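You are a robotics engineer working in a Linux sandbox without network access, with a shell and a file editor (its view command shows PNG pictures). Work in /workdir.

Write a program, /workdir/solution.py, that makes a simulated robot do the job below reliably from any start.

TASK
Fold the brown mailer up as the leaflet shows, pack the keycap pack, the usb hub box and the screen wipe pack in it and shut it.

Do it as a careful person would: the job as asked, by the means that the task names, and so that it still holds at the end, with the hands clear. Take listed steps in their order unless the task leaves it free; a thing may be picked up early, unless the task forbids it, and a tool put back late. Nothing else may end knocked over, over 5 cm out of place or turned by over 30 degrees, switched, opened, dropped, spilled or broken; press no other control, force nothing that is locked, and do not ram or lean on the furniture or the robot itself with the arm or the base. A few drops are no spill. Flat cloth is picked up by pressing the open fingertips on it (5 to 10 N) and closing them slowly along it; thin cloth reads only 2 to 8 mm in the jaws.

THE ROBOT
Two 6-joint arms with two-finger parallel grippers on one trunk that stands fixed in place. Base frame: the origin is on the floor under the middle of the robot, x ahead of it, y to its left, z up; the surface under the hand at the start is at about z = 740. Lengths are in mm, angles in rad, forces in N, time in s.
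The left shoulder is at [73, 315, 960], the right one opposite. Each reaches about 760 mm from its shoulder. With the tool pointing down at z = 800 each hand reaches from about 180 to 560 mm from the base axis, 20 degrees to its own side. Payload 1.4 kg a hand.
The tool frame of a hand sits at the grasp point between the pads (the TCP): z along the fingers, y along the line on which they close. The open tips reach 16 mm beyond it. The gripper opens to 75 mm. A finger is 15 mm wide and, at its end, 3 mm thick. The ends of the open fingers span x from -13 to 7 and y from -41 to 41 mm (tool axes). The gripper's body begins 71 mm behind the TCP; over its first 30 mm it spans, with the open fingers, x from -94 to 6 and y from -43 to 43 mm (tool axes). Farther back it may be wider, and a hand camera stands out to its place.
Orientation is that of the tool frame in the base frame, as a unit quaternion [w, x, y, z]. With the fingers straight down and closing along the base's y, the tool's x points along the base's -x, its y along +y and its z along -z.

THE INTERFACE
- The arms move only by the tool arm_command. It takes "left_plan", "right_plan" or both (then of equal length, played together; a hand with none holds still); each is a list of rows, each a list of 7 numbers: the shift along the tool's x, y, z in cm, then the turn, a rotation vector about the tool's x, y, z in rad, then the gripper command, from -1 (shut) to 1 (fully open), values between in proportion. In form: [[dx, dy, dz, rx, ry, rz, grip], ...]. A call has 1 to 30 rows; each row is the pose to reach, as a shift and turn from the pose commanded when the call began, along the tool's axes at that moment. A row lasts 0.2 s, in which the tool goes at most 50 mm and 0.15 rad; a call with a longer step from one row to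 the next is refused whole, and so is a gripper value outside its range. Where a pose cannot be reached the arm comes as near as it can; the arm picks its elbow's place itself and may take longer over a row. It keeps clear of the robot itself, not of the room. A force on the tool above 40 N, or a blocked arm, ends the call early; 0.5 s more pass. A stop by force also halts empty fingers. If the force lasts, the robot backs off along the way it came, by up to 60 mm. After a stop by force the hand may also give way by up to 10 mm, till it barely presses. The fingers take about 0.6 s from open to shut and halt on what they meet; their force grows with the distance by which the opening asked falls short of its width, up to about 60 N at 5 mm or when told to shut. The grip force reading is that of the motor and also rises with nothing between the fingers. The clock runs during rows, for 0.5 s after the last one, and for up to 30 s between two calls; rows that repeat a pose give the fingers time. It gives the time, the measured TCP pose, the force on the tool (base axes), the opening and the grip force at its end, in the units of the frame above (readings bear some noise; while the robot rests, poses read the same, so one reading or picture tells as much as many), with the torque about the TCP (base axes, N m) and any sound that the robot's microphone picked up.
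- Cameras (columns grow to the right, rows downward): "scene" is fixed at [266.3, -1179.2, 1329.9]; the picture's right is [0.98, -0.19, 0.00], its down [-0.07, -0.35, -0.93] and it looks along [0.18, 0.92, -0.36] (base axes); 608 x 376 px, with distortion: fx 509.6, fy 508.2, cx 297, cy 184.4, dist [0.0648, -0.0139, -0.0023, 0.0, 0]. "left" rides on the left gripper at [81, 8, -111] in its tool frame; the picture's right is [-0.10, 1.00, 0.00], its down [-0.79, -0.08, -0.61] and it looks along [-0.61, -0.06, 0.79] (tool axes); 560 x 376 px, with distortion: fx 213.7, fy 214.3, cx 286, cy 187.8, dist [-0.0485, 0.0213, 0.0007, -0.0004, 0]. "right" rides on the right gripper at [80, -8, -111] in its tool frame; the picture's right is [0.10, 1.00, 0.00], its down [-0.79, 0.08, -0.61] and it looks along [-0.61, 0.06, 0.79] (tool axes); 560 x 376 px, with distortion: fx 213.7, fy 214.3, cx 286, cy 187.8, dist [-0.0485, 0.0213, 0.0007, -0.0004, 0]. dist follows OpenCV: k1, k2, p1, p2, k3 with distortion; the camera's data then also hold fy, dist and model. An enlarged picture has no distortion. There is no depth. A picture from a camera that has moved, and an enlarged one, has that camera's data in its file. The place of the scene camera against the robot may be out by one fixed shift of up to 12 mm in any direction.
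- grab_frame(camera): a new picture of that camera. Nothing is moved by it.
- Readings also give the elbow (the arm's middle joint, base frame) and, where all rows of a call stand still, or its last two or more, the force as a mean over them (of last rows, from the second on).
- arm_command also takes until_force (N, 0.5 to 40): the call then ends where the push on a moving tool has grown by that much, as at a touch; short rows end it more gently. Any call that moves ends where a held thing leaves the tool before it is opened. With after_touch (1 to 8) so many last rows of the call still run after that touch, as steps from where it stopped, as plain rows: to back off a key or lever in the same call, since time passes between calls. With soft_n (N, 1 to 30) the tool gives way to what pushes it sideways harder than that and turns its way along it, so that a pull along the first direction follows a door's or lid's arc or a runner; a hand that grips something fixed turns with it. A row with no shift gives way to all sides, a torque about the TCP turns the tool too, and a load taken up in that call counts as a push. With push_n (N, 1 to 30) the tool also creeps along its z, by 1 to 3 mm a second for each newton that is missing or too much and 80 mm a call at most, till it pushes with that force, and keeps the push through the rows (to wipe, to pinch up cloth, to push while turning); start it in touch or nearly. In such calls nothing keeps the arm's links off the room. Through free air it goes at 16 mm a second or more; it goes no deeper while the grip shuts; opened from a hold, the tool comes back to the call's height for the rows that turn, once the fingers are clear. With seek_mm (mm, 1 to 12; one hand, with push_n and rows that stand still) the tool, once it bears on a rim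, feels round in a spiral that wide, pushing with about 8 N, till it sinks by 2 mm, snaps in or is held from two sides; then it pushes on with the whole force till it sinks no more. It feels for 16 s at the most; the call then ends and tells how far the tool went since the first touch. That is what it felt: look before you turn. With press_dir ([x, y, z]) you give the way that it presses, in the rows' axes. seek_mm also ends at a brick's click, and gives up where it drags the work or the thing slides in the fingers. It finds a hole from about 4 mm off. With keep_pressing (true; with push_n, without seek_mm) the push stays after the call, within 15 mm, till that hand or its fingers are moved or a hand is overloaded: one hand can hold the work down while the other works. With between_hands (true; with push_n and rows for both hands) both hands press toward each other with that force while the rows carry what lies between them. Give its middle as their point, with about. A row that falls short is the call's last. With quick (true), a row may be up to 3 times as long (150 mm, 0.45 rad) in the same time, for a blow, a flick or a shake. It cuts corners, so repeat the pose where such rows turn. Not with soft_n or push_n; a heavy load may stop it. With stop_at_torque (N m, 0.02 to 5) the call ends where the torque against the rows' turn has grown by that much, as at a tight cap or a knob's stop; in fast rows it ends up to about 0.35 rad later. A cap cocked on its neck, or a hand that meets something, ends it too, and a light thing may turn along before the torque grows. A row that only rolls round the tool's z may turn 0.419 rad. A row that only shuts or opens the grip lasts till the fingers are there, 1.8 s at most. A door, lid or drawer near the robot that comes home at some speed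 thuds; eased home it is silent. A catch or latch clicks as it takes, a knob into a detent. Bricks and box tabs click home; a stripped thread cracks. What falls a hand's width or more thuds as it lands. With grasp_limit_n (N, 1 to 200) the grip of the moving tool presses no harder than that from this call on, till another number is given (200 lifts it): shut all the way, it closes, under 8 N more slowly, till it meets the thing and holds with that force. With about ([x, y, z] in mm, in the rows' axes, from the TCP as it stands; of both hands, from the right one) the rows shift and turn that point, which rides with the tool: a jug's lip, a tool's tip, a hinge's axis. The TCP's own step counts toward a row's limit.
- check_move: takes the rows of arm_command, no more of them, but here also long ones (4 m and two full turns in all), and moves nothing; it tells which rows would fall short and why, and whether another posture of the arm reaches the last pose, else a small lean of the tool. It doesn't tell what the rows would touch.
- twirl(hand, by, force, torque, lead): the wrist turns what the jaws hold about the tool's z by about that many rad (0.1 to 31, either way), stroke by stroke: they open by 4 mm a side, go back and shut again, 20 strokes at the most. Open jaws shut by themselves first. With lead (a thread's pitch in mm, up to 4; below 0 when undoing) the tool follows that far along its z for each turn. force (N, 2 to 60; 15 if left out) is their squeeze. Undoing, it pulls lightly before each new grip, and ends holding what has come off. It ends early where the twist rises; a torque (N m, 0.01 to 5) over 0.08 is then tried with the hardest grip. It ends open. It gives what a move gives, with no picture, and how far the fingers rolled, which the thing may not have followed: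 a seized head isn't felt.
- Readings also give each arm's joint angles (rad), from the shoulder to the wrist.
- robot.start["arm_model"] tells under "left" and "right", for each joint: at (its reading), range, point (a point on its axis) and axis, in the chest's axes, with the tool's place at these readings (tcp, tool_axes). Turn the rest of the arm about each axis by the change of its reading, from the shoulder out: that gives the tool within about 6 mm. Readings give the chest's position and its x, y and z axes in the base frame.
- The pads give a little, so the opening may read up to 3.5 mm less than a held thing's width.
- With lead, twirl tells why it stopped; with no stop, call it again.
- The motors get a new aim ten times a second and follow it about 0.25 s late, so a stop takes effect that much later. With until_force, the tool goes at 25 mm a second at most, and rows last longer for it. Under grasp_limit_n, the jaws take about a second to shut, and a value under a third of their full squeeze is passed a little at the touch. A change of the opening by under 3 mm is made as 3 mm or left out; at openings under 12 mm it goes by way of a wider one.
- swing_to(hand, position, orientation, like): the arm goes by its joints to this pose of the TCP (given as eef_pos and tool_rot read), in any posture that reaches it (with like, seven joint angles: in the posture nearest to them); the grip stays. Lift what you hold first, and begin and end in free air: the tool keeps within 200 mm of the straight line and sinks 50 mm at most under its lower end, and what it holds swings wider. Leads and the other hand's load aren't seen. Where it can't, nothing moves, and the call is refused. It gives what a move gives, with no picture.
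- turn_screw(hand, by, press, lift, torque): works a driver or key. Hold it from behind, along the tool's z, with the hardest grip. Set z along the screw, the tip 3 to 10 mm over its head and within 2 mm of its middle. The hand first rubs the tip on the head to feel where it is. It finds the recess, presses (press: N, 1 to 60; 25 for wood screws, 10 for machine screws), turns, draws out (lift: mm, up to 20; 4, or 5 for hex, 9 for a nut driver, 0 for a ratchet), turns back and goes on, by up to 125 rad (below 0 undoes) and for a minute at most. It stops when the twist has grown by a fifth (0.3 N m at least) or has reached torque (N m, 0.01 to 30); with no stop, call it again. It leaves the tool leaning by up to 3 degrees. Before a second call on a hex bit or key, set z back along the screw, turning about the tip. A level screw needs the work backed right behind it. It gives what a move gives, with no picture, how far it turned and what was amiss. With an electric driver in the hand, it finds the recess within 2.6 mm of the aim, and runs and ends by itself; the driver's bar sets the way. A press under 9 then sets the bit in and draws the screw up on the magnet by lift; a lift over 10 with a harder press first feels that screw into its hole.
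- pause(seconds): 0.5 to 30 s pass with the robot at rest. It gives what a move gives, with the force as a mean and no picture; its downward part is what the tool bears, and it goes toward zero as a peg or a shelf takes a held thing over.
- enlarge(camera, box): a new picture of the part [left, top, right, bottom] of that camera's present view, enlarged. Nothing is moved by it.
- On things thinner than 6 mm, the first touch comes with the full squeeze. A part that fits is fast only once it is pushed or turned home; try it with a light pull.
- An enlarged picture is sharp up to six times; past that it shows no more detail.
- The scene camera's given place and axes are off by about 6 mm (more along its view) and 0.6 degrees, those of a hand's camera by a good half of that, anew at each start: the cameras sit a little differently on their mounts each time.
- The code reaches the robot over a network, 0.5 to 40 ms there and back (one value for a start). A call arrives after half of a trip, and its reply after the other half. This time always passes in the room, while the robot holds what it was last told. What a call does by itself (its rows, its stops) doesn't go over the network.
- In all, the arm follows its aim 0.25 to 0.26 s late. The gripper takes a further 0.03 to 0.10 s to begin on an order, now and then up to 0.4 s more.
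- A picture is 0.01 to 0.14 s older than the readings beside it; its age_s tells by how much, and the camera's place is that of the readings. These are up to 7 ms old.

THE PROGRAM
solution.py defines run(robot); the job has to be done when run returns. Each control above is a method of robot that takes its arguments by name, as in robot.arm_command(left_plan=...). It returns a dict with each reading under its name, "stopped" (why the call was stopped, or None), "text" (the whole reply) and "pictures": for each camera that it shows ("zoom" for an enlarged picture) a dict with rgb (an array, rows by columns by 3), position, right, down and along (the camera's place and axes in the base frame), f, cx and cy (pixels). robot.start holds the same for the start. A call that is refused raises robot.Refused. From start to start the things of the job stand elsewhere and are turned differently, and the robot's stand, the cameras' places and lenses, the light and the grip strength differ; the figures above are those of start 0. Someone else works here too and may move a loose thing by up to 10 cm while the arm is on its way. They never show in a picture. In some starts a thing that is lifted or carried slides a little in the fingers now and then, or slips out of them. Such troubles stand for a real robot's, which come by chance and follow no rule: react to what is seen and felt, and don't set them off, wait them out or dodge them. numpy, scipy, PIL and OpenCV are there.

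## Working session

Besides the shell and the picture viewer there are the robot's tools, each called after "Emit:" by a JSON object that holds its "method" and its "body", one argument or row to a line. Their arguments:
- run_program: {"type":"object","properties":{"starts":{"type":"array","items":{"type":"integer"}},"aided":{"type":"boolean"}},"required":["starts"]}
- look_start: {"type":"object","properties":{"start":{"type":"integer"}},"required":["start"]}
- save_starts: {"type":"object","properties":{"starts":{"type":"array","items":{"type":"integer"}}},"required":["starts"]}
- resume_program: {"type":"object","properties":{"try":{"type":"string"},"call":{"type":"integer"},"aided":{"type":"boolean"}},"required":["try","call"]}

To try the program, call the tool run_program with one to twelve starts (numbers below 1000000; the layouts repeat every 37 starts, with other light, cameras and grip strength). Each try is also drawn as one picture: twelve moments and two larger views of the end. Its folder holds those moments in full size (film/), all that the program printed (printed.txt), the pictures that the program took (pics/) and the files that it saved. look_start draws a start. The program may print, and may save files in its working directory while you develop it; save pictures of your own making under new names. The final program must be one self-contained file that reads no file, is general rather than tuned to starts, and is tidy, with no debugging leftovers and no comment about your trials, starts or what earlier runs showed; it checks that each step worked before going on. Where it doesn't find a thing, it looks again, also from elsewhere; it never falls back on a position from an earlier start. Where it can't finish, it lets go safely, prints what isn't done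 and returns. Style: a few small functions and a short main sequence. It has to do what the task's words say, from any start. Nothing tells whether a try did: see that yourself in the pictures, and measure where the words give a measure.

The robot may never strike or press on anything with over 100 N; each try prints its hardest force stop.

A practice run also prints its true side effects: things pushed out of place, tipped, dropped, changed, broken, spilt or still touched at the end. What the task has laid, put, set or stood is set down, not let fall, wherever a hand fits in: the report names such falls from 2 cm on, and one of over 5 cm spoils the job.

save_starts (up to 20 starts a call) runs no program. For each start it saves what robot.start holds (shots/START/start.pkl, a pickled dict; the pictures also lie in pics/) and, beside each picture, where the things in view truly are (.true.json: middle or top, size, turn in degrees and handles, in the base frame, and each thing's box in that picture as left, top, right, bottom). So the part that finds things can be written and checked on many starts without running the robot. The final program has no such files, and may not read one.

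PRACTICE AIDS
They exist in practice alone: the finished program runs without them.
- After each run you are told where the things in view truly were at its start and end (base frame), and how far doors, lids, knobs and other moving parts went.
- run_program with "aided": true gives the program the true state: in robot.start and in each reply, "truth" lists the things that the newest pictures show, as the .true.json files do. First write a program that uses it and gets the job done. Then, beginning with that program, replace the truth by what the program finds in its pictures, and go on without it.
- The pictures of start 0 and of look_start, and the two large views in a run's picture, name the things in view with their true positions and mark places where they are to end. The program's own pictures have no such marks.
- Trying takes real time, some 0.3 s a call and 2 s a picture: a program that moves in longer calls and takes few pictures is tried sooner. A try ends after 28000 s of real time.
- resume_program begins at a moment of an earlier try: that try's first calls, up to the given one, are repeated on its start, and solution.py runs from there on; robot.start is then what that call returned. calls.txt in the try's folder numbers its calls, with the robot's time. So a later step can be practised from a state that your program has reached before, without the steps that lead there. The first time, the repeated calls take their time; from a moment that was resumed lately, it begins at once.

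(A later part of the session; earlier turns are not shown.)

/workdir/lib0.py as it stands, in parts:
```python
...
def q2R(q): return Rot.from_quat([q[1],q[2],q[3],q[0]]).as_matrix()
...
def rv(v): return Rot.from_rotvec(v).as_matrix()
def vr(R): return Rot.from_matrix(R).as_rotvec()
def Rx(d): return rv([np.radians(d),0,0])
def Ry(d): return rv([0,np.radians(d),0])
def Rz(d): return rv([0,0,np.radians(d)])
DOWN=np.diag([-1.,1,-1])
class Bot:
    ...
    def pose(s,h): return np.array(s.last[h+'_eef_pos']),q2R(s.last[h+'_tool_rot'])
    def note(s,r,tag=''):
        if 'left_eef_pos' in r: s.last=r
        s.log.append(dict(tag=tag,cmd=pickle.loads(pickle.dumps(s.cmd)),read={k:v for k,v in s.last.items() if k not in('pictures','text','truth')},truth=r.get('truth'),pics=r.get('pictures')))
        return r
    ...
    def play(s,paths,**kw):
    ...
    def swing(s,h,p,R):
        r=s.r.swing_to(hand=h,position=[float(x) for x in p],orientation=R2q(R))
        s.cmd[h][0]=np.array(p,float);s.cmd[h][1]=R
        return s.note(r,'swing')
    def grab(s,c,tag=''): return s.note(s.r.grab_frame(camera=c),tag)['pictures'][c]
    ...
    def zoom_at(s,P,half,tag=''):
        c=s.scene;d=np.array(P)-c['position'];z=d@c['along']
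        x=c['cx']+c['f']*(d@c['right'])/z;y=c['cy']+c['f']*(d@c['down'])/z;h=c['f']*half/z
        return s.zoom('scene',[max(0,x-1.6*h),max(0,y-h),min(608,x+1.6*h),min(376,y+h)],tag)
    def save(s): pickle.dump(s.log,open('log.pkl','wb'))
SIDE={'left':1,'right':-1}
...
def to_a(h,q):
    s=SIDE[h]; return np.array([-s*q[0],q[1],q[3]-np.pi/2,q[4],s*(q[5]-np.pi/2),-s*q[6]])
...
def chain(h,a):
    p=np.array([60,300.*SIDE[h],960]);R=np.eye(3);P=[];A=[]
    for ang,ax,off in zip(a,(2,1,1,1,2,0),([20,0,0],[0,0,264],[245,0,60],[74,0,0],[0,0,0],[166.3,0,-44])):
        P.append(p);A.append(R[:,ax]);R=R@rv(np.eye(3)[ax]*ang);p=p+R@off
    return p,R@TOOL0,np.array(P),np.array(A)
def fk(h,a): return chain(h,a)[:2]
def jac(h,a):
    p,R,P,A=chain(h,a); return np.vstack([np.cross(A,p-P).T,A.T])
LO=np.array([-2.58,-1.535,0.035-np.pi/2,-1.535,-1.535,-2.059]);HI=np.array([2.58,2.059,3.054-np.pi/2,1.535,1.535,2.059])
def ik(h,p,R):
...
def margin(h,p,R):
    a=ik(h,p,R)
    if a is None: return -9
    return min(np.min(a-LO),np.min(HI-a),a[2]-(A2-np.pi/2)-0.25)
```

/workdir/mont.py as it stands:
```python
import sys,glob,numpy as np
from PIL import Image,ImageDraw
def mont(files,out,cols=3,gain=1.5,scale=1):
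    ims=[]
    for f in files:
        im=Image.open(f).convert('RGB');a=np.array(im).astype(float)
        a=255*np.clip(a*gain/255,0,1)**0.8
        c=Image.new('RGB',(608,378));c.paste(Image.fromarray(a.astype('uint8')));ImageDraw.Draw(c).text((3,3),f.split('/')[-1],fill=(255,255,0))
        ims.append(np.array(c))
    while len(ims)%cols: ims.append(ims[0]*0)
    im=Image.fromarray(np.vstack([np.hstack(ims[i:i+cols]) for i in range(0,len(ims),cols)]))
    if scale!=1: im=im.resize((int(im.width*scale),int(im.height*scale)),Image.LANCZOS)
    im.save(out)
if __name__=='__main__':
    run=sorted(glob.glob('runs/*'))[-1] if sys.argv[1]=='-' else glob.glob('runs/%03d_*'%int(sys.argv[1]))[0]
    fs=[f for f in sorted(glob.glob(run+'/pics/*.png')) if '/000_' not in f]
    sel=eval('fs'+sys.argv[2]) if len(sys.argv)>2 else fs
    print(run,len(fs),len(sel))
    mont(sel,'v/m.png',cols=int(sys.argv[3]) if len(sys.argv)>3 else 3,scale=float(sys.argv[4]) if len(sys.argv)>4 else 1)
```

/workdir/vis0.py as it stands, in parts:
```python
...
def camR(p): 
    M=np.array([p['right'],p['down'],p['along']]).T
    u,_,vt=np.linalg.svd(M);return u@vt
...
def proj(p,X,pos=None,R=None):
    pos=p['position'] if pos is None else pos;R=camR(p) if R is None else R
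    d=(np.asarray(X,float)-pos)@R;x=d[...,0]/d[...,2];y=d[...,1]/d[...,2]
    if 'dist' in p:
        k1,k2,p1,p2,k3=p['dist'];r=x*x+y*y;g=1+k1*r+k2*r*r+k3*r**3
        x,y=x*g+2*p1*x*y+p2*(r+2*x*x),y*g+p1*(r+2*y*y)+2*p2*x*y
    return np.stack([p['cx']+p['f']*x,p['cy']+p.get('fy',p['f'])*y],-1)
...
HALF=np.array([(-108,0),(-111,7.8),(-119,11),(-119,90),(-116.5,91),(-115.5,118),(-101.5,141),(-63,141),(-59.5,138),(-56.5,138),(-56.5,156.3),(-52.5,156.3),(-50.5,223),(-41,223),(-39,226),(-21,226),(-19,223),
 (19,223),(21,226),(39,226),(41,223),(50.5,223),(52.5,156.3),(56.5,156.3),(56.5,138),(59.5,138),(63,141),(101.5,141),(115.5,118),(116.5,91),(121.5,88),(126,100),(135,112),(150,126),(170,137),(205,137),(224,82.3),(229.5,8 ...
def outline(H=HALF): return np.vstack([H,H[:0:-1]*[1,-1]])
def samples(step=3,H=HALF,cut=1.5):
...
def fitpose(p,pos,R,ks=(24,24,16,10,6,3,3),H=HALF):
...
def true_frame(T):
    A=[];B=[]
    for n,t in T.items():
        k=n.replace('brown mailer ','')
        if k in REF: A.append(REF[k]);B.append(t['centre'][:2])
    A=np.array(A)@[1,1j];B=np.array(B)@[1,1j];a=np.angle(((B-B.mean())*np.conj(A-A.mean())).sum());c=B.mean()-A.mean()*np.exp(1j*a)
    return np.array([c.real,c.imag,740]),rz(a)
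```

```bash
cd /workdir
cat > e4.py <<'E'
def run(robot):
    b=Bot(robot); b.scene=robot.start['pictures']['scene'];rng=np.random.default_rng(1)
    def rand(h):
        while True:
            s=SIDE[h];az=rng.uniform(-25,20)*s;r=rng.uniform(220,500)
            p=np.array([60,300*s,rng.uniform(810,870)])+Rz(az)@[r,0,0];R=Rz(az)@Ry(rng.uniform(-30,10))@Rx(rng.uniform(-25,25))@Rz(rng.uniform(-70,70))@DOWN
            if margin(h,p,R)>.15: return ik(h,p,R)
    try:
        c={}
        for h in SIDE: c[h]=ik(h,np.array([330,280.*SIDE[h],900]),DOWN);b.swing(h,*fk(h,c[h]))
        for i in range(45):
            t={h:rand(h) for h in SIDE};P={}
            for h in SIDE:
                pre=t[h]-rng.choice([-1,1],6)*np.array([.03,.09,.06,.06,.05,.05])*rng.uniform(.7,1.5,6)
                P[h]=[(*fk(h,c[h]+(pre-c[h])*k/10),75) for k in range(1,11)]+[(*fk(h,pre+(t[h]-pre)*k/8),75) for k in range(0,9)];c[h]=t[h]
            r=b.play(P,quick=True)
            if 'reach' in r['text']: print(r['text'][-700:-200])
            if i%3==0: b.note(robot.pause(seconds=1.5),'pause')
    finally: b.save()
E
cat lib0.py e4.py > solution.py
```

```text
(no output)
```

Emit:
{"method": "run_program", "body": {
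  "starts": [14,28],
  "aided": true
}}

```text
start 14: the program ran to its end; ended at 228 s after 62 calls; force stops 0; side effects: none; picture: runs/007_start14/film.png
truly, at the start (base frame, mm): brown mailer middle [391.0, -1.0, 741.0], turned -85.0 degrees; keycap pack middle [450.0, 319.0, 749.0], turned -15.0 degrees; brown mailer inside top [395.0, -1.0, 743.0], turned -85.0 degrees; usb hub box middle [552.0, 203.0, 749.0], turned -135.0 degrees; screen wipe pack middle [459.0, -332.0, 748.0], turned -82.0 degrees; brown mailer right front ear middle [314.0, -123.0, 741.0], turned to -0.0 degrees (shut 90.0, open 0.0); brown mailer right outer wall middle [402.0, -126.0, 741.0], turned to -0.0 degrees (shut 90.0, open 0.0); brown mailer front wall middle [304.0, -9.0, 741.0], turned to -0.0 degrees (shut 90.0, open 0.0); brown mailer right wall top middle [404.0, -161.0, 741.0], turned to 0.0 degrees (shut 90.0, open 0.0); brown mailer right inner wall middle [407.0, -195.0, 741.0], turned to 0.0 degrees (shut 90.0, open 0.0); brown mailer right back ear middle [487.0, -109.0, 741.0], turned to 0.0 degrees (shut 90.0, open 0.0); brown mailer back wall middle [479.0, 6.0, 741.0], turned to -0.0 degrees (shut 90.0, open 0.0); brown mailer left front ear middle [295.0, 106.0, 741.0], turned to -0.0 degrees (shut 90.0, open 0.0); brown mailer left outer wall middle [381.0, 123.0, 741.0], turned to -0.0 degrees (shut 90.0, open 0.0); brown mailer right lid wing middle [574.0, -92.0, 741.0], turned to 0.0 degrees (shut 90.0, open 0.0); brown mailer left wall top middle [378.0, 158.0, 741.0], turned to 0.0 degrees (shut 90.0, open 0.0)
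truly, at the end (base frame, mm): brown mailer middle [393.0, 4.0, 742.0], turned -85.0 degrees; keycap pack middle [450.0, 319.0, 749.0], turned -15.0 degrees; brown mailer inside top [397.0, 4.0, 743.0], turned -85.0 degrees; usb hub box middle [552.0, 203.0, 749.0], turned -135.0 degrees; screen wipe pack middle [457.0, -326.0, 748.0], turned -82.0 degrees; brown mailer right inner wall middle [410.0, -190.0, 742.0], turned to 0.0 degrees (shut 90.0, open 0.0); brown mailer left inner wall middle [377.0, 197.0, 742.0], turned to 0.0 degrees (shut 90.0, open 0.0); brown mailer right front ear middle [317.0, -118.0, 742.0], turned to 0.0 degrees (shut 90.0, open 0.0); brown mailer right wall top middle [407.0, -156.0, 742.0], turned to 0.0 degrees (shut 90.0, open 0.0); brown mailer left wall top middle [380.0, 163.0, 742.0], turned to 0.0 degrees (shut 90.0, open 0.0); brown mailer right outer wall middle [404.0, -121.0, 742.0], turned to 0.0 degrees (shut 90.0, open 0.0); brown mailer left outer wall middle [383.0, 128.0, 742.0], turned to 0.0 degrees (shut 90.0, open 0.0); brown mailer left front ear middle [297.0, 111.0, 742.0], turned to 0.0 degrees (shut 90.0, open 0.0); brown mailer left back ear middle [470.0, 126.0, 742.0], turned to 0.0 degrees (shut 90.0, open 0.0); brown mailer right back ear middle [489.0, -104.0, 742.0], turned to 0.0 degrees (shut 90.0, open 0.0); brown mailer front wall middle [306.0, -4.0, 742.0], turned to 0.0 degrees (shut 90.0, open 0.0)
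truly, parts that move: brown mailer right front ear turns from 90 (shut) to 0 (open) degrees: -0 at the start, -0 to -0 on the way, 0 at the end; brown mailer right outer wall turns from 90 (shut) to 0 (open) degrees: -0 at the start, -0 to -0 on the way, 0 at the end; brown mailer front wall turns from 90 (shut) to 0 (open) degrees: -0 at the start, -0 to -0 on the way, 0 at the end; brown mailer right wall top turns from 90 (shut) to 0 (open) degrees: 0 at the start, 0 to 0 on the way, 0 at the end; brown mailer right inner wall turns from 90 (shut) to 0 (open) degrees: 0 at the start, 0 to 0 on the way, 0 at the end; brown mailer right back ear turns from 90 (shut) to 0 (open) degrees: 0 at the start, 0 to 0 on the way, 0 at the end; brown mailer back wall turns from 90 (shut) to 0 (open) degrees: -0 at the start, -0 to -0 on the way, -0 at the end; brown mailer left front ear turns from 90 (shut) to 0 (open) degrees: -0 at the start, -0 to -0 on the way, 0 at the end

start 28: the program ran to its end; ended at 228 s after 62 calls; force stops 0; side effects: none; picture: runs/007_start28/film.png
truly, at the start (base frame, mm): brown mailer middle [452.0, 23.0, 741.0], turned -83.0 degrees; keycap pack middle [581.0, 314.0, 749.0], turned 97.0 degrees; brown mailer inside top [456.0, 24.0, 743.0], turned -83.0 degrees; usb hub box middle [397.0, 313.0, 749.0], turned -120.0 degrees; screen wipe pack middle [483.0, -351.0, 748.0], turned 161.0 degrees; brown mailer left front ear middle [352.0, 126.0, 741.0], turned to -0.0 degrees (shut 90.0, open 0.0); brown mailer left inner wall middle [428.0, 216.0, 741.0], turned to 0.0 degrees (shut 90.0, open 0.0); brown mailer left wall top middle [432.0, 182.0, 741.0], turned to 0.0 degrees (shut 90.0, open 0.0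); brown mailer left outer wall middle [436.0, 147.0, 741.0], turned to -0.0 degrees (shut 90.0, open 0.0); brown mailer front wall middle [365.0, 12.0, 741.0], turned to 0.0 degrees (shut 90.0, open 0.0); brown mailer left back ear middle [524.0, 148.0, 741.0], turned to 0.0 degrees (shut 90.0, open 0.0); brown mailer right front ear middle [380.0, -102.0, 741.0], turned to -0.0 degrees (shut 90.0, open 0.0); brown mailer right outer wall middle [467.0, -101.0, 741.0], turned to -0.0 degrees (shut 90.0, open 0.0); brown mailer back wall middle [539.0, 34.0, 741.0], turned to -0.0 degrees (shut 90.0, open 0.0); brown mailer right wall top middle [471.0, -136.0, 741.0], turned to 0.0 degrees (shut 90.0, open 0.0); brown mailer left lid wing middle [612.0, 149.0, 741.0], turned to 0.0 degrees (shut 90.0, open 0.0)
truly, at the end (base frame, mm): brown mailer middle [455.0, 30.0, 742.0], turned -84.0 degrees; brown mailer inside top [459.0, 30.0, 743.0], turned -84.0 degrees; usb hub box middle [397.0, 313.0, 749.0], turned -120.0 degrees; screen wipe pack middle [483.0, -351.0, 748.0], turned 161.0 degrees; brown mailer left inner wall middle [435.0, 223.0, 742.0], turned to 0.0 degrees (shut 90.0, open 0.0); brown mailer left wall top middle [439.0, 189.0, 742.0], turned to 0.0 degrees (shut 90.0, open 0.0); brown mailer right front ear middle [380.0, -93.0, 742.0], turned to -0.0 degrees (shut 90.0, open 0.0); brown mailer right inner wall middle [474.0, -163.0, 742.0], turned to -0.0 degrees (shut 90.0, open 0.0); brown mailer left front ear middle [357.0, 135.0, 742.0], turned to 0.0 degrees (shut 90.0, open 0.0); brown mailer left outer wall middle [442.0, 154.0, 742.0], turned to -0.0 degrees (shut 90.0, open 0.0); brown mailer right wall top middle [471.0, -129.0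, 742.0], turned to -0.0 degrees (shut 90.0, open 0.0); brown mailer right outer wall middle [467.0, -95.0, 742.0], turned to 0.0 degrees (shut 90.0, open 0.0); brown mailer left back ear middle [529.0, 153.0, 742.0], turned to 0.0 degrees (shut 90.0, open 0.0); brown mailer front wall middle [368.0, 21.0, 742.0], turned to -0.0 degrees (shut 90.0, open 0.0); brown mailer right back ear middle [553.0, -76.0, 742.0], turned to 0.0 degrees (shut 90.0, open 0.0); brown mailer left lid wing middle [618.0, 152.0, 742.0], turned to 0.0 degrees (shut 90.0, open 0.0)
truly, parts that move: brown mailer left front ear turns from 90 (shut) to 0 (open) degrees: -0 at the start, -0 to -0 on the way, 0 at the end; brown mailer left inner wall turns from 90 (shut) to 0 (open) degrees: 0 at the start, 0 to 0 on the way, 0 at the end; brown mailer left wall top turns from 90 (shut) to 0 (open) degrees: 0 at the start, 0 to 0 on the way, 0 at the end; brown mailer left outer wall turns from 90 (shut) to 0 (open) degrees: -0 at the start, -0 to -0 on the way, -0 at the end; brown mailer front wall turns from 90 (shut) to 0 (open) degrees: 0 at the start, 0 to 0 on the way, -0 at the end; brown mailer left back ear turns from 90 (shut) to 0 (open) degrees: 0 at the start, 0 to 0 on the way, 0 at the end; brown mailer right front ear turns from 90 (shut) to 0 (open) degrees: -0 at the start, -0 to -0 on the way, -0 at the end; brown mailer right outer wall turns from 90 (shut) to 0 (open) degrees: -0 at the start, -0 to -0 on the way, 0 at the end
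```

```bash
cd /workdir; cat > f1.py <<'E'
from lib0 import *
import glob
def grav(h,a):
    p,R,P,A=chain(h,a)
    ms=[((P[1]+P[2])/2,1.47,1),((P[2]+P[3])/2,.98,2),((P[3]+P[4])/2,.47,3),(P[4]+20*R[:,2],.4,4),(P[4]+75*R[:,2],.55,5)]
    return np.array([sum(m*9.81e-3*np.cross(x-P[j],[0,0,-1])@A[j] for x,m,k in ms if k>=j) for j in range(6)])
if __name__=='__main__':
  for run in sorted(glob.glob('runs/00[78]*')):
    L=pickle.load(open(run+'/log.pkl','rb'))
    for h in SIDE:
        E=[];G=[];D=[]
        for l in L:
            a=to_a(h,l['read'][h+'_joint angles']);e=(a-ik(h,*l['cmd'][h][:2]))*1000
            if l['tag']=='move': E.append(e);G.append(grav(h,a))
            if l['tag']=='pause': D.append((e-E[-1])*np.sign(E[-1]))
        E=np.array(E);G=np.array(G);print(run,h,'creep',np.mean(D,0),np.min(D,0))
        for j in range(6):
            s=np.sign(E[:,j]-E[:,j].mean());X=np.c_[s,s*abs(G[:,j]),G[:,j],np.ones(len(s))]
            w=np.linalg.solve(X.T@X+np.eye(4)*1e-2,X.T@E[:,j]);r=E[:,j]-X@w
            print('  ',j,w,'g',G[:,j].min().round(1),G[:,j].max().round(1),'sd %.1f mad %.1f'%(r.std(),np.median(abs(r))))
E
python3 f1.py
```

```text
runs/007_start14 left creep [ 0.   -0.53 -0.67 -1.67 -1.07 -1.73] [ 0. -3. -4. -4. -4. -5.]
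   0 [7.15 0.   0.   0.44] g 0.0 0.0 sd 1.7 mad 1.4
   1 [11.82  2.07  0.83 -0.88] g 4.4 11.6 sd 2.8 mad 2.0
   2 [19.99 -0.26  0.98 -3.5 ] g 3.3 5.1 sd 3.9 mad 2.3
   3 [23.51  2.94  1.31  1.73] g -0.3 0.7 sd 3.3 mad 1.9
   4 [16.94 27.98  6.3  -0.83] g -0.2 0.2 sd 3.3 mad 1.5
   5 [15.52  0.    0.   -0.04] g -0.0 0.0 sd 2.7 mad 1.4
runs/007_start14 right creep [ 0.   -0.2  -0.6  -2.27 -0.93 -0.87] [-0. -2. -4. -9. -5. -5.]
   0 [8.16 0.   0.   0.22] g 0.0 0.0 sd 2.1 mad 1.2
   1 [11.77  1.8   0.26  1.73] g 3.1 11.6 sd 2.6 mad 1.7
   2 [16.96  0.28  1.92 -4.61] g 3.3 4.9 sd 3.1 mad 2.4
   3 [17.94  9.9   1.67 -0.62] g -0.3 0.7 sd 3.4 mad 3.1
   4 [16.25  5.76  1.08 -0.06] g -0.2 0.2 sd 2.2 mad 1.3
   5 [15.27  0.   -0.    0.04] g -0.0 0.0 sd 2.5 mad 1.5
runs/007_start28 left creep [ 0.  -0.4 -0.4 -1.2 -1.2 -1. ] [ 0. -2. -2. -4. -4. -3.]
   0 [ 8.37  0.    0.   -0.97] g 0.0 0.0 sd 2.0 mad 1.4
   1 [10.11  2.18  0.09  3.71] g 4.4 11.6 sd 3.2 mad 2.0
   2 [ 16.5    0.17   4.83 -18.22] g 3.4 5.1 sd 4.5 mad 2.6
   3 [21.89  7.03  2.85  0.55] g -0.3 0.6 sd 4.3 mad 2.7
   4 [19.46 12.91  7.8  -0.45] g -0.2 0.2 sd 5.1 mad 2.6
   5 [16.14  0.   -0.   -0.1 ] g -0.0 0.0 sd 3.1 mad 2.3
runs/007_start28 right creep [ 0.   -0.47 -0.4  -2.2  -1.2  -1.73] [-0. -2. -3. -9. -5. -7.]
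   0 [7.01 0.   0.   0.47] g 0.0 0.0 sd 2.2 mad 1.6
   1 [12.31  1.87  0.47  0.89] g 3.2 11.6 sd 3.7 mad 3.2
   2 [12.96  0.92  1.18 -2.66] g 3.3 4.9 sd 4.5 mad 3.1
   3 [19.52  8.88  4.17 -0.31] g -0.3 0.7 sd 2.9 mad 2.3
   4 [18.61  4.69  3.58 -0.11] g -0.2 0.2 sd 2.6 mad 1.5
   5 [14.44  0.    0.   -0.17] g -0.0 0.0 sd 2.7 mad 1.8
```

```bash
cd /workdir && python3 - <<'E'
import re
s=open('vis0.py').read()
i=s.index('HALF=');j=s.index('def outline')
s=s[:i]+'''HALF=np.array([(-108,0),(-111.2,7.7),(-119,11.5),(-119,90),(-116.7,91),(-115.3,117),(-101.2,141.8),(-63,141.8),(-59.5,138),(-57,138),(-57.7,156.3),(-53.8,156.3),(-50.5,223.2),(-41,223.4),(-39,225.5),(-21,225.5),(-19,223.4),
 (19,223.4),(21,225.5),(39,225.5),(41,223.4),(50.5,223.2),(53.8,156.3),(57.7,156.3),(57,138),(59.5,138),(63,141.8),(101.2,141.8),(115.3,117),(116.5,91),(124.5,87.8),(127.9,99.8),(136.2,111.3),(152.2,125.1),(168.9,135.3),(203.2,135.3),(222.9,82),(229.5,82.3),(229.5,77.7),(265.7,76.6),(275,73.6),(282.2,66.6),(285.8,56.5)],float)
'''+s[j:]
open('vis0.py','w').write(s)
E
cat > ctl0.py <<'E'
def grav(h,a):
    p,R,P,A=chain(h,a)
    ms=[((P[1]+P[2])/2,1.47,1),((P[2]+P[3])/2,.98,2),((P[3]+P[4])/2,.47,3),(P[4]+20*R[:,2],.4,4),(P[4]+75*R[:,2],.55,5)]
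    return np.array([sum(m*9.81e-3*np.cross(x-P[j],[0,0,-1])@A[j] for x,m,k in ms if k>=j) for j in range(6)])
KP=np.array([80,80,80,7,7,7.])
TIP=np.array([0,0,16.])
def tool(z,x):
    z=np.array(z,float);z/=np.linalg.norm(z);x=np.array(x,float);x=x-z*(x@z);x/=np.linalg.norm(x);return np.c_[x,np.cross(z,x),z]
SHORT={'front wall':'F','back wall':'B','lid':'Lid','left front ear':'lfe','right front ear':'rfe','left back ear':'lbe','right back ear':'rbe','left outer wall':'lo','right outer wall':'ro','left wall top':'lt','right wall top':'rt','left inner wall':'li','right inner wall':'ri','left lid wing':'lw','right lid wing':'rw'}
class Ctl(Bot):
    def __init__(s,robot):
        super().__init__(robot);s.scene=robot.start['pictures'].get('scene');s.f=open('out.txt','w')
        s.off={h:np.zeros(6) for h in SIDE};s.lean={h:np.zeros(6) for h in SIDE};s.des={h:s.a(h) for h in SIDE};s.at={}
        s.upd()
    def P(s,*a): print(*a,file=s.f,flush=True)
    def upd(s):
        s.c,s.M=true_frame({t['name']:t for t in s.last['truth']}) if s.last['t']<.1 else s.frame()
    def frame(s):
        m=[t for t in s.last['truth'] if t['name']=='brown mailer'][0]
        return np.array([*m['centre'][:2],740]),Rz(m['yaw']+90)
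    def a(s,h): return to_a(h,s.last[h+'_joint angles'])
    def tip(s,h):
        p,R=fk(h,s.a(h)+s.off[h]);return s.M.T@(p+R@TIP-s.c),s.M.T@R
    def joints(s,h,p,R):
        R=s.M@R;a=ik(h,s.c+s.M@p-R@TIP,R)
        if a is None or (a-s.off[h]<LO+.03).any() or (a-s.off[h]>HI-.03).any(): raise Exception(f'reach {h} {p} {a}')
        return a-s.off[h]
    def jump(s,h,p,R):
        a=s.joints(h,np.array(p,float),R);s.swing(h,*fk(h,a));s.des[h]=a;s.at[h]=(np.array(p,float),R,s.cmd[h][2],np.zeros(3))
    def go(s,step=8,turn=.1,**kw):
        W={h:kw.pop(h) for h in SIDE if h in kw};W={h:(w if isinstance(w,list) else [w]) for h,w in W.items()};paths={h:[] for h in W}
        for i in range(len(list(W.values())[0])):
            T={}
            for h in W:
                w=list(W[h][i])+[None]*4;T[h]=[s.at[h][k] if w[k] is None else np.array(w[k],float) for k in range(3)]+[np.zeros(3) if w[3] is None else np.array(w[3],float)]
            n=int(np.ceil(max(max(1,np.linalg.norm(T[h][0]-s.at[h][0])/step,np.linalg.norm(vr(T[h][1]@s.at[h][1].T))/turn) for h in W)))
            for h in W:
                p0,R0,w0,f0=s.at[h];p,R,w,f=T[h];d=vr(R@R0.T)
                for k in range(1,n+1):
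                    a=s.joints(h,p0+(p-p0)*k/n,rv(d*k/n)@R0);s.lean[h]=np.clip(s.lean[h]+(a-s.des[h])/.003,-1,1);s.des[h]=a;g=abs(grav(h,a))
                    c=a+s.lean[h]*1e-3*(np.array([7.7,11.5,18,21,18,15])+[0,2,0,7,0,0]*g)-1e-3*np.array([0,4,1,1,0,0])+jac(h,a)[:3].T@(f0+(f-f0)*k/n)/1000/KP
                    paths[h].append((*fk(h,c),float(w0+(w-w0)*k/n)))
                s.at[h]=T[h]
        r=s.play(paths,quick=True,**kw)
        if 'reach' in r['text']: s.P([l for l in r['text'].split('\n') if 'reach' in l])
        for k in r:
            if 'sound' in k or 'hear' in k: s.P(k,r[k])
        return r
    def cal(s,h):
        p=s.grab(h,'cal');tp,tR=s.pose(h);ep,eR=fk(h,s.a(h)+s.off[h]);cp=tR.T@(p['position']-tp);cR=tR.T@camR(p)
        pos,R,g,n,sd,_=fitpose(p,s.M.T@(ep+eR@cp-s.c),s.M.T@eR@cR,ks=(24,24,16,10,6,3,3) if not s.off[h].any() else (12,8,5,3,3))
        Rt=s.M@R@cR.T;pt=s.c+s.M@pos-Rt@cp;s.off[h]=ik(h,pt,Rt)-s.a(h);s.P('cal',h,g,n,'%.2f'%sd,pt-ep,(s.off[h]*1000).round())
    def st(s,tag='',pic=None):
        T={t['name'].replace('brown mailer ',''):t for t in s.last['truth']};m=T.get('brown mailer')
        o=f"{tag} #{len(s.log)} "+' '.join(f"{h[0].upper()}{s.tip(h)[0].round(0)}e{(s.tip(h)[0]-s.at[h][0]).round(0)}w{s.last[h+'_width']:.0f}" for h in s.at)
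        if m: o+=f" M{(s.M.T@(m['centre']-s.c)).round()}{m['yaw']+90-np.degrees(vr(s.M)[2]):.0f}/{m.get('tilt')} "
        s.P(o.replace('. ',' ').replace('.]',']').replace('  ',' ').replace('  ',' ')+' '.join(f"{SHORT.get(k,k)}={t['now']:.0f}" for k,t in sorted(T.items()) if abs(t.get('now',0))>0))
        if pic is not None: s.zoom_at(s.c+s.M@np.array(pic[:3],float),pic[3],tag)
E
cat > mk.sh <<'E'
(cat lib0.py; grep -v '^from lib0' vis0.py; cat ctl0.py $1) > solution.py
E
cat > e5.py <<'E'
def run(robot):
    b=Ctl(robot)
    try:
        RL=tool([.15,-.2,-1],[-1,1,0]);RR=tool([0,.5,-1],[-1,0,0])
        b.jump('left',[0,60,80],RL);b.jump('right',[0,-200,80],RR)
        b.go(left=([0,50,50],RL,0),right=([0,-220,50],RR,0));b.cal('left');b.cal('right')
        b.go(left=([0,50,20],),right=([0,-235,20],));b.cal('right');b.st()
        b.go(left=[([0,50,3],),([0,50,3],None,None,[0,0,-8])],right=[([0,-235,1],),([0,-235,1],None,None,[0,0,-1.5])],step=4);b.st('down',[0,-220,10,50])
        b.go(right=([0,-222,1],None,None,[0,2,-1]),step=3);b.st('in',[0,-220,10,50])
        for a in(5,10,20,40,60,80,90):
            r=128-min(a,40)*.5;b.go(right=([0,-93-r*np.cos(np.radians(a)),r*np.sin(np.radians(a))],None,None,[0,2*(a<15),0]),step=5);b.st(f'a{a}',[0,-150,50,110] if a in(10,40,90) else None)
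        b.go(right=([0,-240,130],));b.st('rel',[0,-150,50,110])
        for t in(1,3,10,20): b.note(robot.pause(seconds=t));b.st('wait')
    finally: b.save()
E
sh mk.sh e5.py
```

```text
(no output)
```

Emit:
{"method": "run_program", "body": {
  "starts": [14],
  "aided": true
}}

```text
start 14: the program ran to its end; ended at 62 s after 27 calls; force stops 0; side effects: parcel is still touched; picture: runs/008_start14/film.png
truly, at the start (base frame, mm): brown mailer middle [391.0, -1.0, 741.0], turned -85.0 degrees; keycap pack middle [450.0, 319.0, 749.0], turned -15.0 degrees; brown mailer inside top [395.0, -1.0, 743.0], turned -85.0 degrees; usb hub box middle [552.0, 203.0, 749.0], turned -135.0 degrees; screen wipe pack middle [459.0, -332.0, 748.0], turned -82.0 degrees; brown mailer right front ear middle [314.0, -123.0, 741.0], turned to -0.0 degrees (shut 90.0, open 0.0); brown mailer right outer wall middle [402.0, -126.0, 741.0], turned to -0.0 degrees (shut 90.0, open 0.0); brown mailer front wall middle [304.0, -9.0, 741.0], turned to -0.0 degrees (shut 90.0, open 0.0); brown mailer right wall top middle [404.0, -161.0, 741.0], turned to 0.0 degrees (shut 90.0, open 0.0); brown mailer right inner wall middle [407.0, -195.0, 741.0], turned to 0.0 degrees (shut 90.0, open 0.0); brown mailer right back ear middle [487.0, -109.0, 741.0], turned to 0.0 degrees (shut 90.0, open 0.0); brown mailer back wall middle [479.0, 6.0, 741.0], turned to -0.0 degrees (shut 90.0, open 0.0); brown mailer left front ear middle [295.0, 106.0, 741.0], turned to -0.0 degrees (shut 90.0, open 0.0); brown mailer left outer wall middle [381.0, 123.0, 741.0], turned to -0.0 degrees (shut 90.0, open 0.0); brown mailer right lid wing middle [574.0, -92.0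, 741.0], turned to 0.0 degrees (shut 90.0, open 0.0); brown mailer left wall top middle [378.0, 158.0, 741.0], turned to 0.0 degrees (shut 90.0, open 0.0)
truly, at the end (base frame, mm): brown mailer middle [391.0, -1.0, 741.0], turned -85.0 degrees; keycap pack middle [450.0, 319.0, 749.0], turned -15.0 degrees; brown mailer inside top [395.0, -1.0, 743.0], turned -85.0 degrees; usb hub box middle [552.0, 203.0, 749.0], turned -135.0 degrees; screen wipe pack middle [459.0, -332.0, 748.0], turned -82.0 degrees; brown mailer left outer wall middle [381.0, 123.0, 741.0], turned to 0.0 degrees (shut 90.0, open 0.0); brown mailer front wall middle [304.0, -9.0, 741.0], turned to 0.0 degrees (shut 90.0, open 0.0); brown mailer left front ear middle [295.0, 106.0, 741.0], turned to 0.0 degrees (shut 90.0, open 0.0); brown mailer back wall middle [479.0, 6.0, 741.0], turned to 0.0 degrees (shut 90.0, open 0.0); brown mailer left wall top middle [378.0, 158.0, 741.0], turned to -0.0 degrees (shut 90.0, open 0.0); brown mailer left back ear middle [468.0, 120.0, 741.0], turned to 0.0 degrees (shut 90.0, open 0.0); brown mailer left inner wall middle [375.0, 192.0, 741.0], turned to -0.0 degrees (shut 90.0, open 0.0); brown mailer right inner wall middle [407.0, -195.0, 741.0], turned to 0.0 degrees (shut 90.0, open 0.0); brown mailer right wall top middle [404.0, -161.0, 741.0], turned to 0.0 degrees (shut 90.0, open 0.0); brown mailer right outer wall middle [402.0, -126.0, 741.0], turned to -0.0 degrees (shut 90.0, open 0.0); brown mailer left lid wing middle [556.0, 118.0, 741.0], turned to 0.0 degrees (shut 90.0, open 0.0)
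truly, parts that move: brown mailer right front ear turns from 90 (shut) to 0 (open) degrees: -0 at the start, -0 to -0 on the way, -0 at the end; brown mailer right outer wall turns from 90 (shut) to 0 (open) degrees: -0 at the start, -0 to -0 on the way, -0 at the end; brown mailer front wall turns from 90 (shut) to 0 (open) degrees: -0 at the start, -0 to -0 on the way, 0 at the end; brown mailer right wall top turns from 90 (shut) to 0 (open) degrees: 0 at the start, 0 to 0 on the way, 0 at the end; brown mailer right inner wall turns from 90 (shut) to 0 (open) degrees: 0 at the start, 0 to 0 on the way, 0 at the end; brown mailer right back ear turns from 90 (shut) to 0 (open) degrees: 0 at the start, 0 to 0 on the way, 0 at the end; brown mailer back wall turns from 90 (shut) to 0 (open) degrees: -0 at the start, -0 to -0 on the way, 0 at the end; brown mailer left front ear turns from 90 (shut) to 0 (open) degrees: -0 at the start, -0 to -0 on the way, 0 at the end
```

```bash
cd /workdir && cat $(ls -d runs/* | tail -1)/out.txt; python3 mont.py - '[3:]'
```

```text
cal left 342 343 0.26 [ 0.77  4.7  -0.99] [ -1.  11. -15.  25.  30.  -9.]
cal right 346 354 0.24 [ 6.59  9.43 -3.54] [ 21. -18.  40. -87.  16.  -8.]
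cal right 322 329 0.22 [-0.24  0.57  0.67] [ 20. -20.  42. -88.  21.  -8.]
 #7 L[-1 51 18]e[-1 1 -2]w0 R[ -1 -235 19]e[-1 -0 -1]w0 M[-0 0 1]0/0 
down #8 L[-2 51 3]e[-2 1 -0]w0 R[ -0 -237 -2]e[-0 -2 -3]w0 M[-0 0 1]0/0 
in #10 L[-2 51 2]e[-2 1 -1]w0 R[ -0 -217 0]e[-0 5 -1]w0 M[-0 0 1]0/0 
a5 #12 L[-2 51 2]e[-2 1 -1]w0 R[ -4 -211 11]e[-4 7 0]w0 M[-0 0 1]0/0 
a10 #13 L[-2 51 2]e[-2 1 -1]w0 R[ -3 -206 23]e[-3 8 1]w0 M[-0 0 1]0/0 
a20 #15 L[-2 51 2]e[-2 1 -1]w0 R[ -1 -202 42]e[-1 2 2]w0 M[-0 0 1]0/0 
a40 #16 L[-2 51 2]e[-2 1 -1]w0 R[ -1 -174 70]e[-1 2 1]w0 M[-0 0 1]0/0 
a60 #18 L[-2 51 2]e[-2 1 -1]w0 R[ -1 -146 93]e[-1 1 -1]w0 M[-0 0 1]0/0 
a80 #19 L[-2 51 2]e[-2 1 -1]w0 R[ -2 -113 105]e[-2 -1 -1]w0 M[-0 0 1]0/0 
a90 #20 L[-2 51 2]e[-2 1 -1]w0 R[ 1 -94 107]e[ 1 -1 -1]w0 M[-0 0 1]0/0 
rel #22 L[-2 51 2]e[-2 1 -1]w0 R[ -0 -237 130]e[-0 3 -0]w0 M[-0 0 1]0/0 
wait #24 L[-2 51 2]e[-2 1 -1]w0 R[ -1 -238 130]e[-1 2 0]w0 M[-0 0 1]0/0 
wait #25 L[-2 51 2]e[-2 1 -1]w0 R[ -1 -238 130]e[-1 2 0]w0 M[-0 0 1]0/0 
wait #26 L[-2 51 2]e[-2 1 -1]w0 R[ -2 -238 130]e[-2 2 -0]w0 M[-0 0 1]0/0 
wait #27 L[-2 51 2]e[-2 1 -1]w0 R[ -2 -238 130]e[-2 2 -0]w0 M[-0 0 1]0/0 
runs/008_start14 9 6
```

View /workdir/v/m.png

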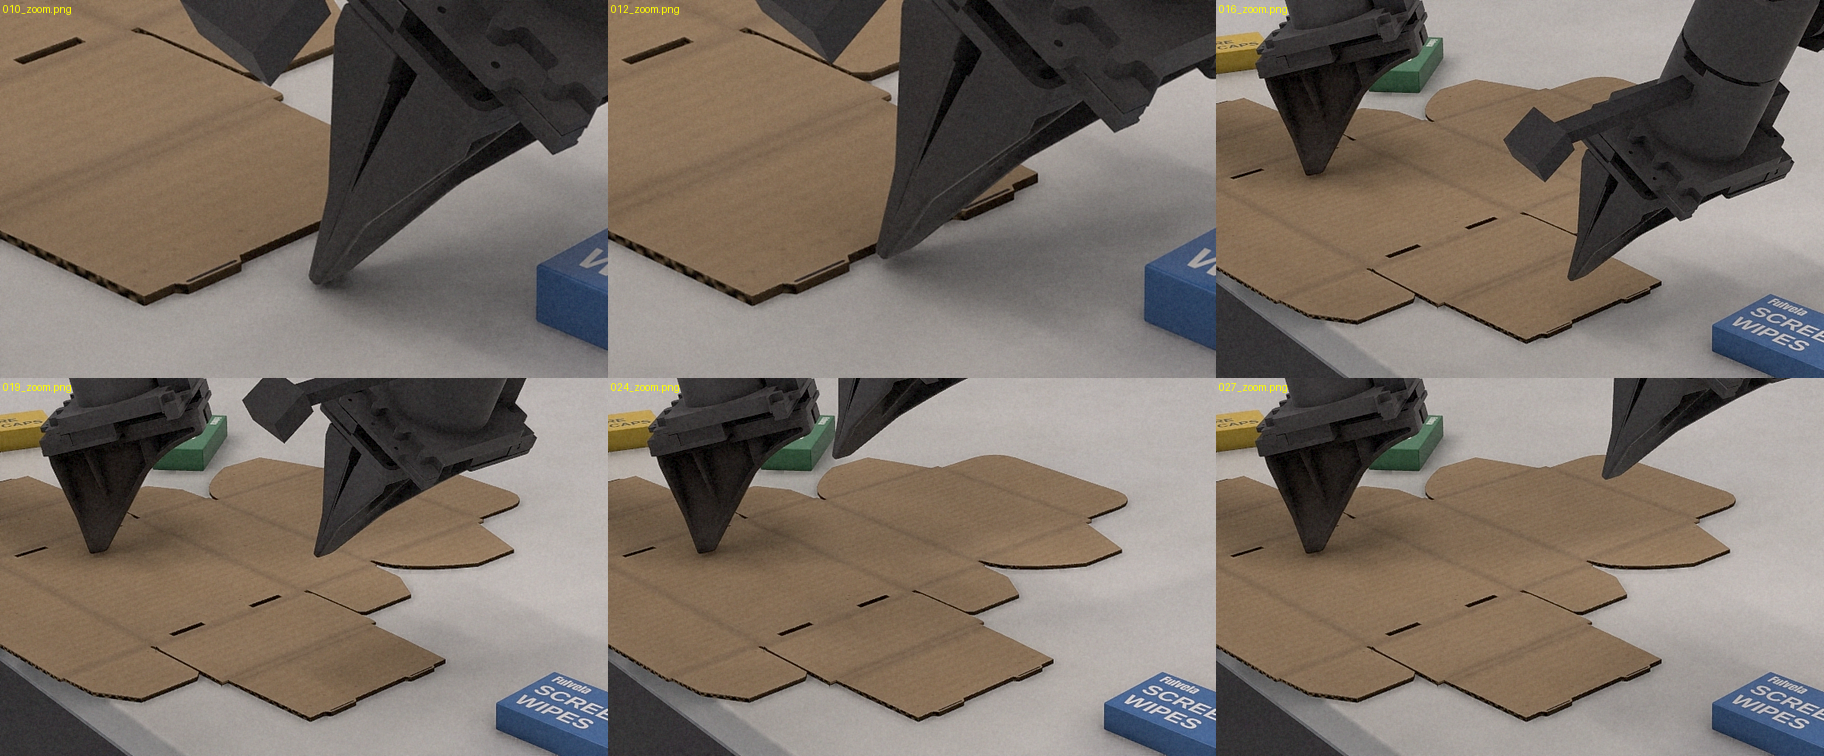

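```bash
cd /workdir && cat >> vis0.py <<'E'
FINGER=np.array([(-30,0,-11),(-7,0,16),(6,0,16),(6,3,16),(6,7,-11),(6,21,-51)],float)
def finger_pts(width,F=FINGER):
    P=[];D=[];S=[]
    for sg in(1,-1):
        G=(F+[0,width/2,0])*[1,sg,1]
        for i,T in enumerate([np.linspace(.1,.8,6),np.linspace(.15,.7,5),[.4,.5,.6,.5,.5],np.linspace(.15,.85,8),np.linspace(.1,.7,10)]):
            for t in T: P.append(G[i]+(G[i+1]-G[i])*t);D.append((G[i+1]-G[i])/np.linalg.norm(G[i+1]-G[i]));S.append(sg)
    return np.array(P),np.array(D),np.array(S)
def fit_fingers(p,cp,cR,width,F=FINGER):
    Y=cv2.GaussianBlur(p['rgb'].astype(np.float32).mean(2),(0,0),.6);P,D,S=finger_pts(width,F);x=np.zeros(6);sc=p['f']/214
    for k in(10,6,3,2):
        k*=sc;pos=cp+x[:3];R=rv(x[3:])@cR
        u=proj(p,P,pos,R);t=proj(p,P+D*.2,pos,R)-u;t/=np.linalg.norm(t,axis=1)[:,None];n=np.c_[t[:,1],-t[:,0]]*S[:,None]
        s=np.arange(-k-1,k+1.01,.25);X=u[:,None]+s[None,:,None]*n[:,None]
        v=map_coordinates(Y,[X[...,1],X[...,0]],order=1,mode='nearest');g=(v[:,8:]-v[:,:-8]);s=s[4:-4]
        j=(g/(v[:,:-8]+10)).argmax(1);gm=g[np.arange(len(j)),j];w=np.clip(g-.5*gm[:,None],0,None)*(abs(s[None]-s[j][:,None])<2.5)+1e-9
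        e=u+((w*s).sum(1)/w.sum(1))[:,None]*n;ok=gm>6
        f=lambda x:np.r_[((proj(p,P[ok],cp+x[:3],rv(x[3:])@cR)-e[ok])*n[ok]).sum(1)/sc,x[:3]/2.5*.3,x[3:]/.004*.3]
        r=least_squares(f,x,loss='cauchy',f_scale=max(.5,k/sc/5),x_scale=[1,1,1,.003,.003,.003]);x=r.x
    return cp+x[:3],rv(x[3:])@cR,r.fun[:-6],(ok,e,n)
E
cat > g5.py <<'E'
from vis0 import *
V=[]
for s in range(37):
    d=pickle.load(open(f'shots/{s}/start.pkl','rb'))
    for h in SIDE:
        p=d['pictures'][h];tp=np.array(d[h+'_eef_pos']);tR=q2R(d[h+'_tool_rot']);V.append((p,tR.T@(p['position']-tp),tR.T@camR(p),h))
for h in SIDE:
    cp=np.mean([v[1] for v in V if v[3]==h],0);cR=Rot.from_matrix([v[2] for v in V if v[3]==h]).mean();print(h,cp,np.std([v[1] for v in V if v[3]==h],0),list(cR.as_rotvec().round(5)))
    V=[(v[0],cp,cR.as_matrix(),h) if v[3]==h else v for v in V]
F=FINGER.copy()
for it in range(6):
    O=[fit_fingers(*v[:3],75.1,F) for v in V]
    dp=np.array([o[0]-v[1] for o,v in zip(O,V)]);dr=np.array([vr(o[1]@v[2].T) for o,v in zip(O,V)])
    print(dp.mean(0),dp.std(0),np.degrees(dr.mean(0)),np.degrees(dr.std(0)),np.median(abs(np.concatenate([o[2] for o in O]))))
    def f(x):
        P=finger_pts(75.1,FINGER+x.reshape(-1,3))[0]
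        return np.r_[np.concatenate([(((proj(v[0],P,o[0]-dp.mean(0),rv(-dr.mean(0))@o[1])-o[3][1])*o[3][2]).sum(1))[o[3][0]] for o,v in zip(O,V)]),x*1]
    F=FINGER+least_squares(f,(F-FINGER).ravel(),loss='soft_l1',f_scale=.3).x.reshape(-1,3)
print(F.round(1).tolist());print(dp[28:30],dp[56:58])
E
python3 g5.py
```

```text
left [  80.73    9.36 -110.06] [0.21 0.19 0.16] [np.float64(-0.49643), np.float64(-0.54753), np.float64(1.60171)]
right [  80.54   -7.85 -110.88] [0.22 0.17 0.21] [np.float64(-0.53342), np.float64(-0.48378), np.float64(1.41539)]
[-5.62 -0.43 -2.44] [2.37 1.76 3.76] [-0.05  2.09  0.02] [0.4  0.43 0.16] 0.19607720303195406
[-0.24 -0.33 -0.18] [2.36 1.71 3.84] [-0.05  0.12  0.06] [0.17 0.11 0.23] 0.08767651735020153
[-4.64 -0.26 -3.61] [2.34 2.03 3.78] [-0.03  2.29  0.08] [0.39 0.42 0.53] 0.14403679404424072
[-0.24 -0.32 -0.09] [2.37 1.72 3.9 ] [-0.05  0.09  0.06] [0.18 0.09 0.25] 0.08489441917289872
[ 0.03 -0.41  0.13] [2.47 1.74 3.77] [-0.05 -0.01  0.02] [0.37 0.39 0.19] 0.09579758630083614
[-0.13 -0.31 -0.11] [2.41 1.76 3.92] [-0.05  0.05  0.06] [0.15 0.07 0.24] 0.07123248707032546
[[-29.8, 1.1, -10.5], [-6.9, 0.7, 17.9], [5.9, 0.4, 17.2], [6.4, 3.1, 17.8], [6.0, 5.0, 9.2], [5.6, 19.6, -51.0]]
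[[ 2.4  -0.33  1.59]
 [-5.99  4.44  7.34]] [[ 4.33  0.27 -3.44]
 [-3.56 -3.67  6.46]]
```

```bash
cd /workdir && sed -i 's/(6,7,-11),(6,21,-51)/(6,8.5,-11),(6,24,-51)/' vis0.py && python3 - <<'E'
s=open('/workdir/g5.py').read()
s=s.replace(",x*1]",",x*np.array([30,1,30,30,1,30,30,1,1,30,1,1,30,1,5,30,1,30])]").replace("range(6)","range(8)")
s+='''
ims=[]
for i in(28,29,56,57,10,11):
    v=V[i];o=O[i];im=cv2.resize(np.clip(v[0]['rgb'][140:260,170:400]*1.7,0,255).astype('uint8'),None,fx=3.5,fy=3.5,interpolation=cv2.INTER_CUBIC)
    for u in proj(v[0],finger_pts(75.1,F)[0],o[0],o[1]): cv2.circle(im,tuple(int(a) for a in (u-[170,140]+.5)*3.5),1,(255,0,0),-1)
    ims.append(im)
Image.fromarray(np.vstack([np.hstack(ims[i:i+2]) for i in(0,2)])).save('v/m.png')
print(np.std([v[2].T@d for v,d in zip(V,dp)],0),dp[0::2].mean(0),dp[1::2].mean(0))
'''
open('/workdir/g5.py','w').write(s)
E
python3 g5.py
```

```text
left [  80.73    9.36 -110.06] [0.21 0.19 0.16] [np.float64(-0.49643), np.float64(-0.54753), np.float64(1.60171)]
right [  80.54   -7.85 -110.88] [0.22 0.17 0.21] [np.float64(-0.53342), np.float64(-0.48378), np.float64(1.41539)]
[-0.76 -0.38  0.32] [2.51 1.83 3.75] [-0.04 -0.04  0.03] [0.37 0.39 0.14] 0.35788541918715405
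[-0.07 -0.31  0.21] [2.55 2.13 3.77] [-0.03 -0.01  0.05] [0.52 0.45 0.33] 0.06837676889636649
[-0.01 -0.39  0.07] [2.56 1.87 3.78] [-0.04 -0.    0.02] [0.42 0.43 0.18] 0.06696040637333686
[-0.01 -0.36  0.05] [2.56 1.86 3.78] [-0.04 -0.01  0.03] [0.43 0.43 0.21] 0.06714968390842596
[-0.01 -0.36  0.05] [2.56 1.86 3.78] [-0.04 -0.01  0.03] [0.43 0.43 0.21] 0.06742283654543625
[-0.01 -0.36  0.05] [2.56 1.86 3.78] [-0.04 -0.01  0.03] [0.43 0.43 0.21] 0.06745174025742269
[-0.01 -0.36  0.05] [2.56 1.86 3.78] [-0.04 -0.01  0.03] [0.43 0.43 0.21] 0.06743813890482361
[-0.01 -0.36  0.05] [2.56 1.86 3.78] [-0.04 -0.01  0.03] [0.43 0.43 0.21] 0.06743739916562948
[[-30.0, 1.2, -11.0], [-7.0, 0.3, 16.0], [6.0, 0.2, 16.9], [6.0, 3.3, 18.3], [6.0, 8.2, -9.5], [6.0, 25.5, -51.0]]
[[ 2.6  -0.17  1.75]
 [-5.89  4.11  7.38]] [[ 4.22  0.66 -3.58]
 [-3.52 -4.26  6.52]]
[1.88 2.15 4.02] [ 0.22 -0.01 -0.96] [-0.23 -0.71  1.07]
```

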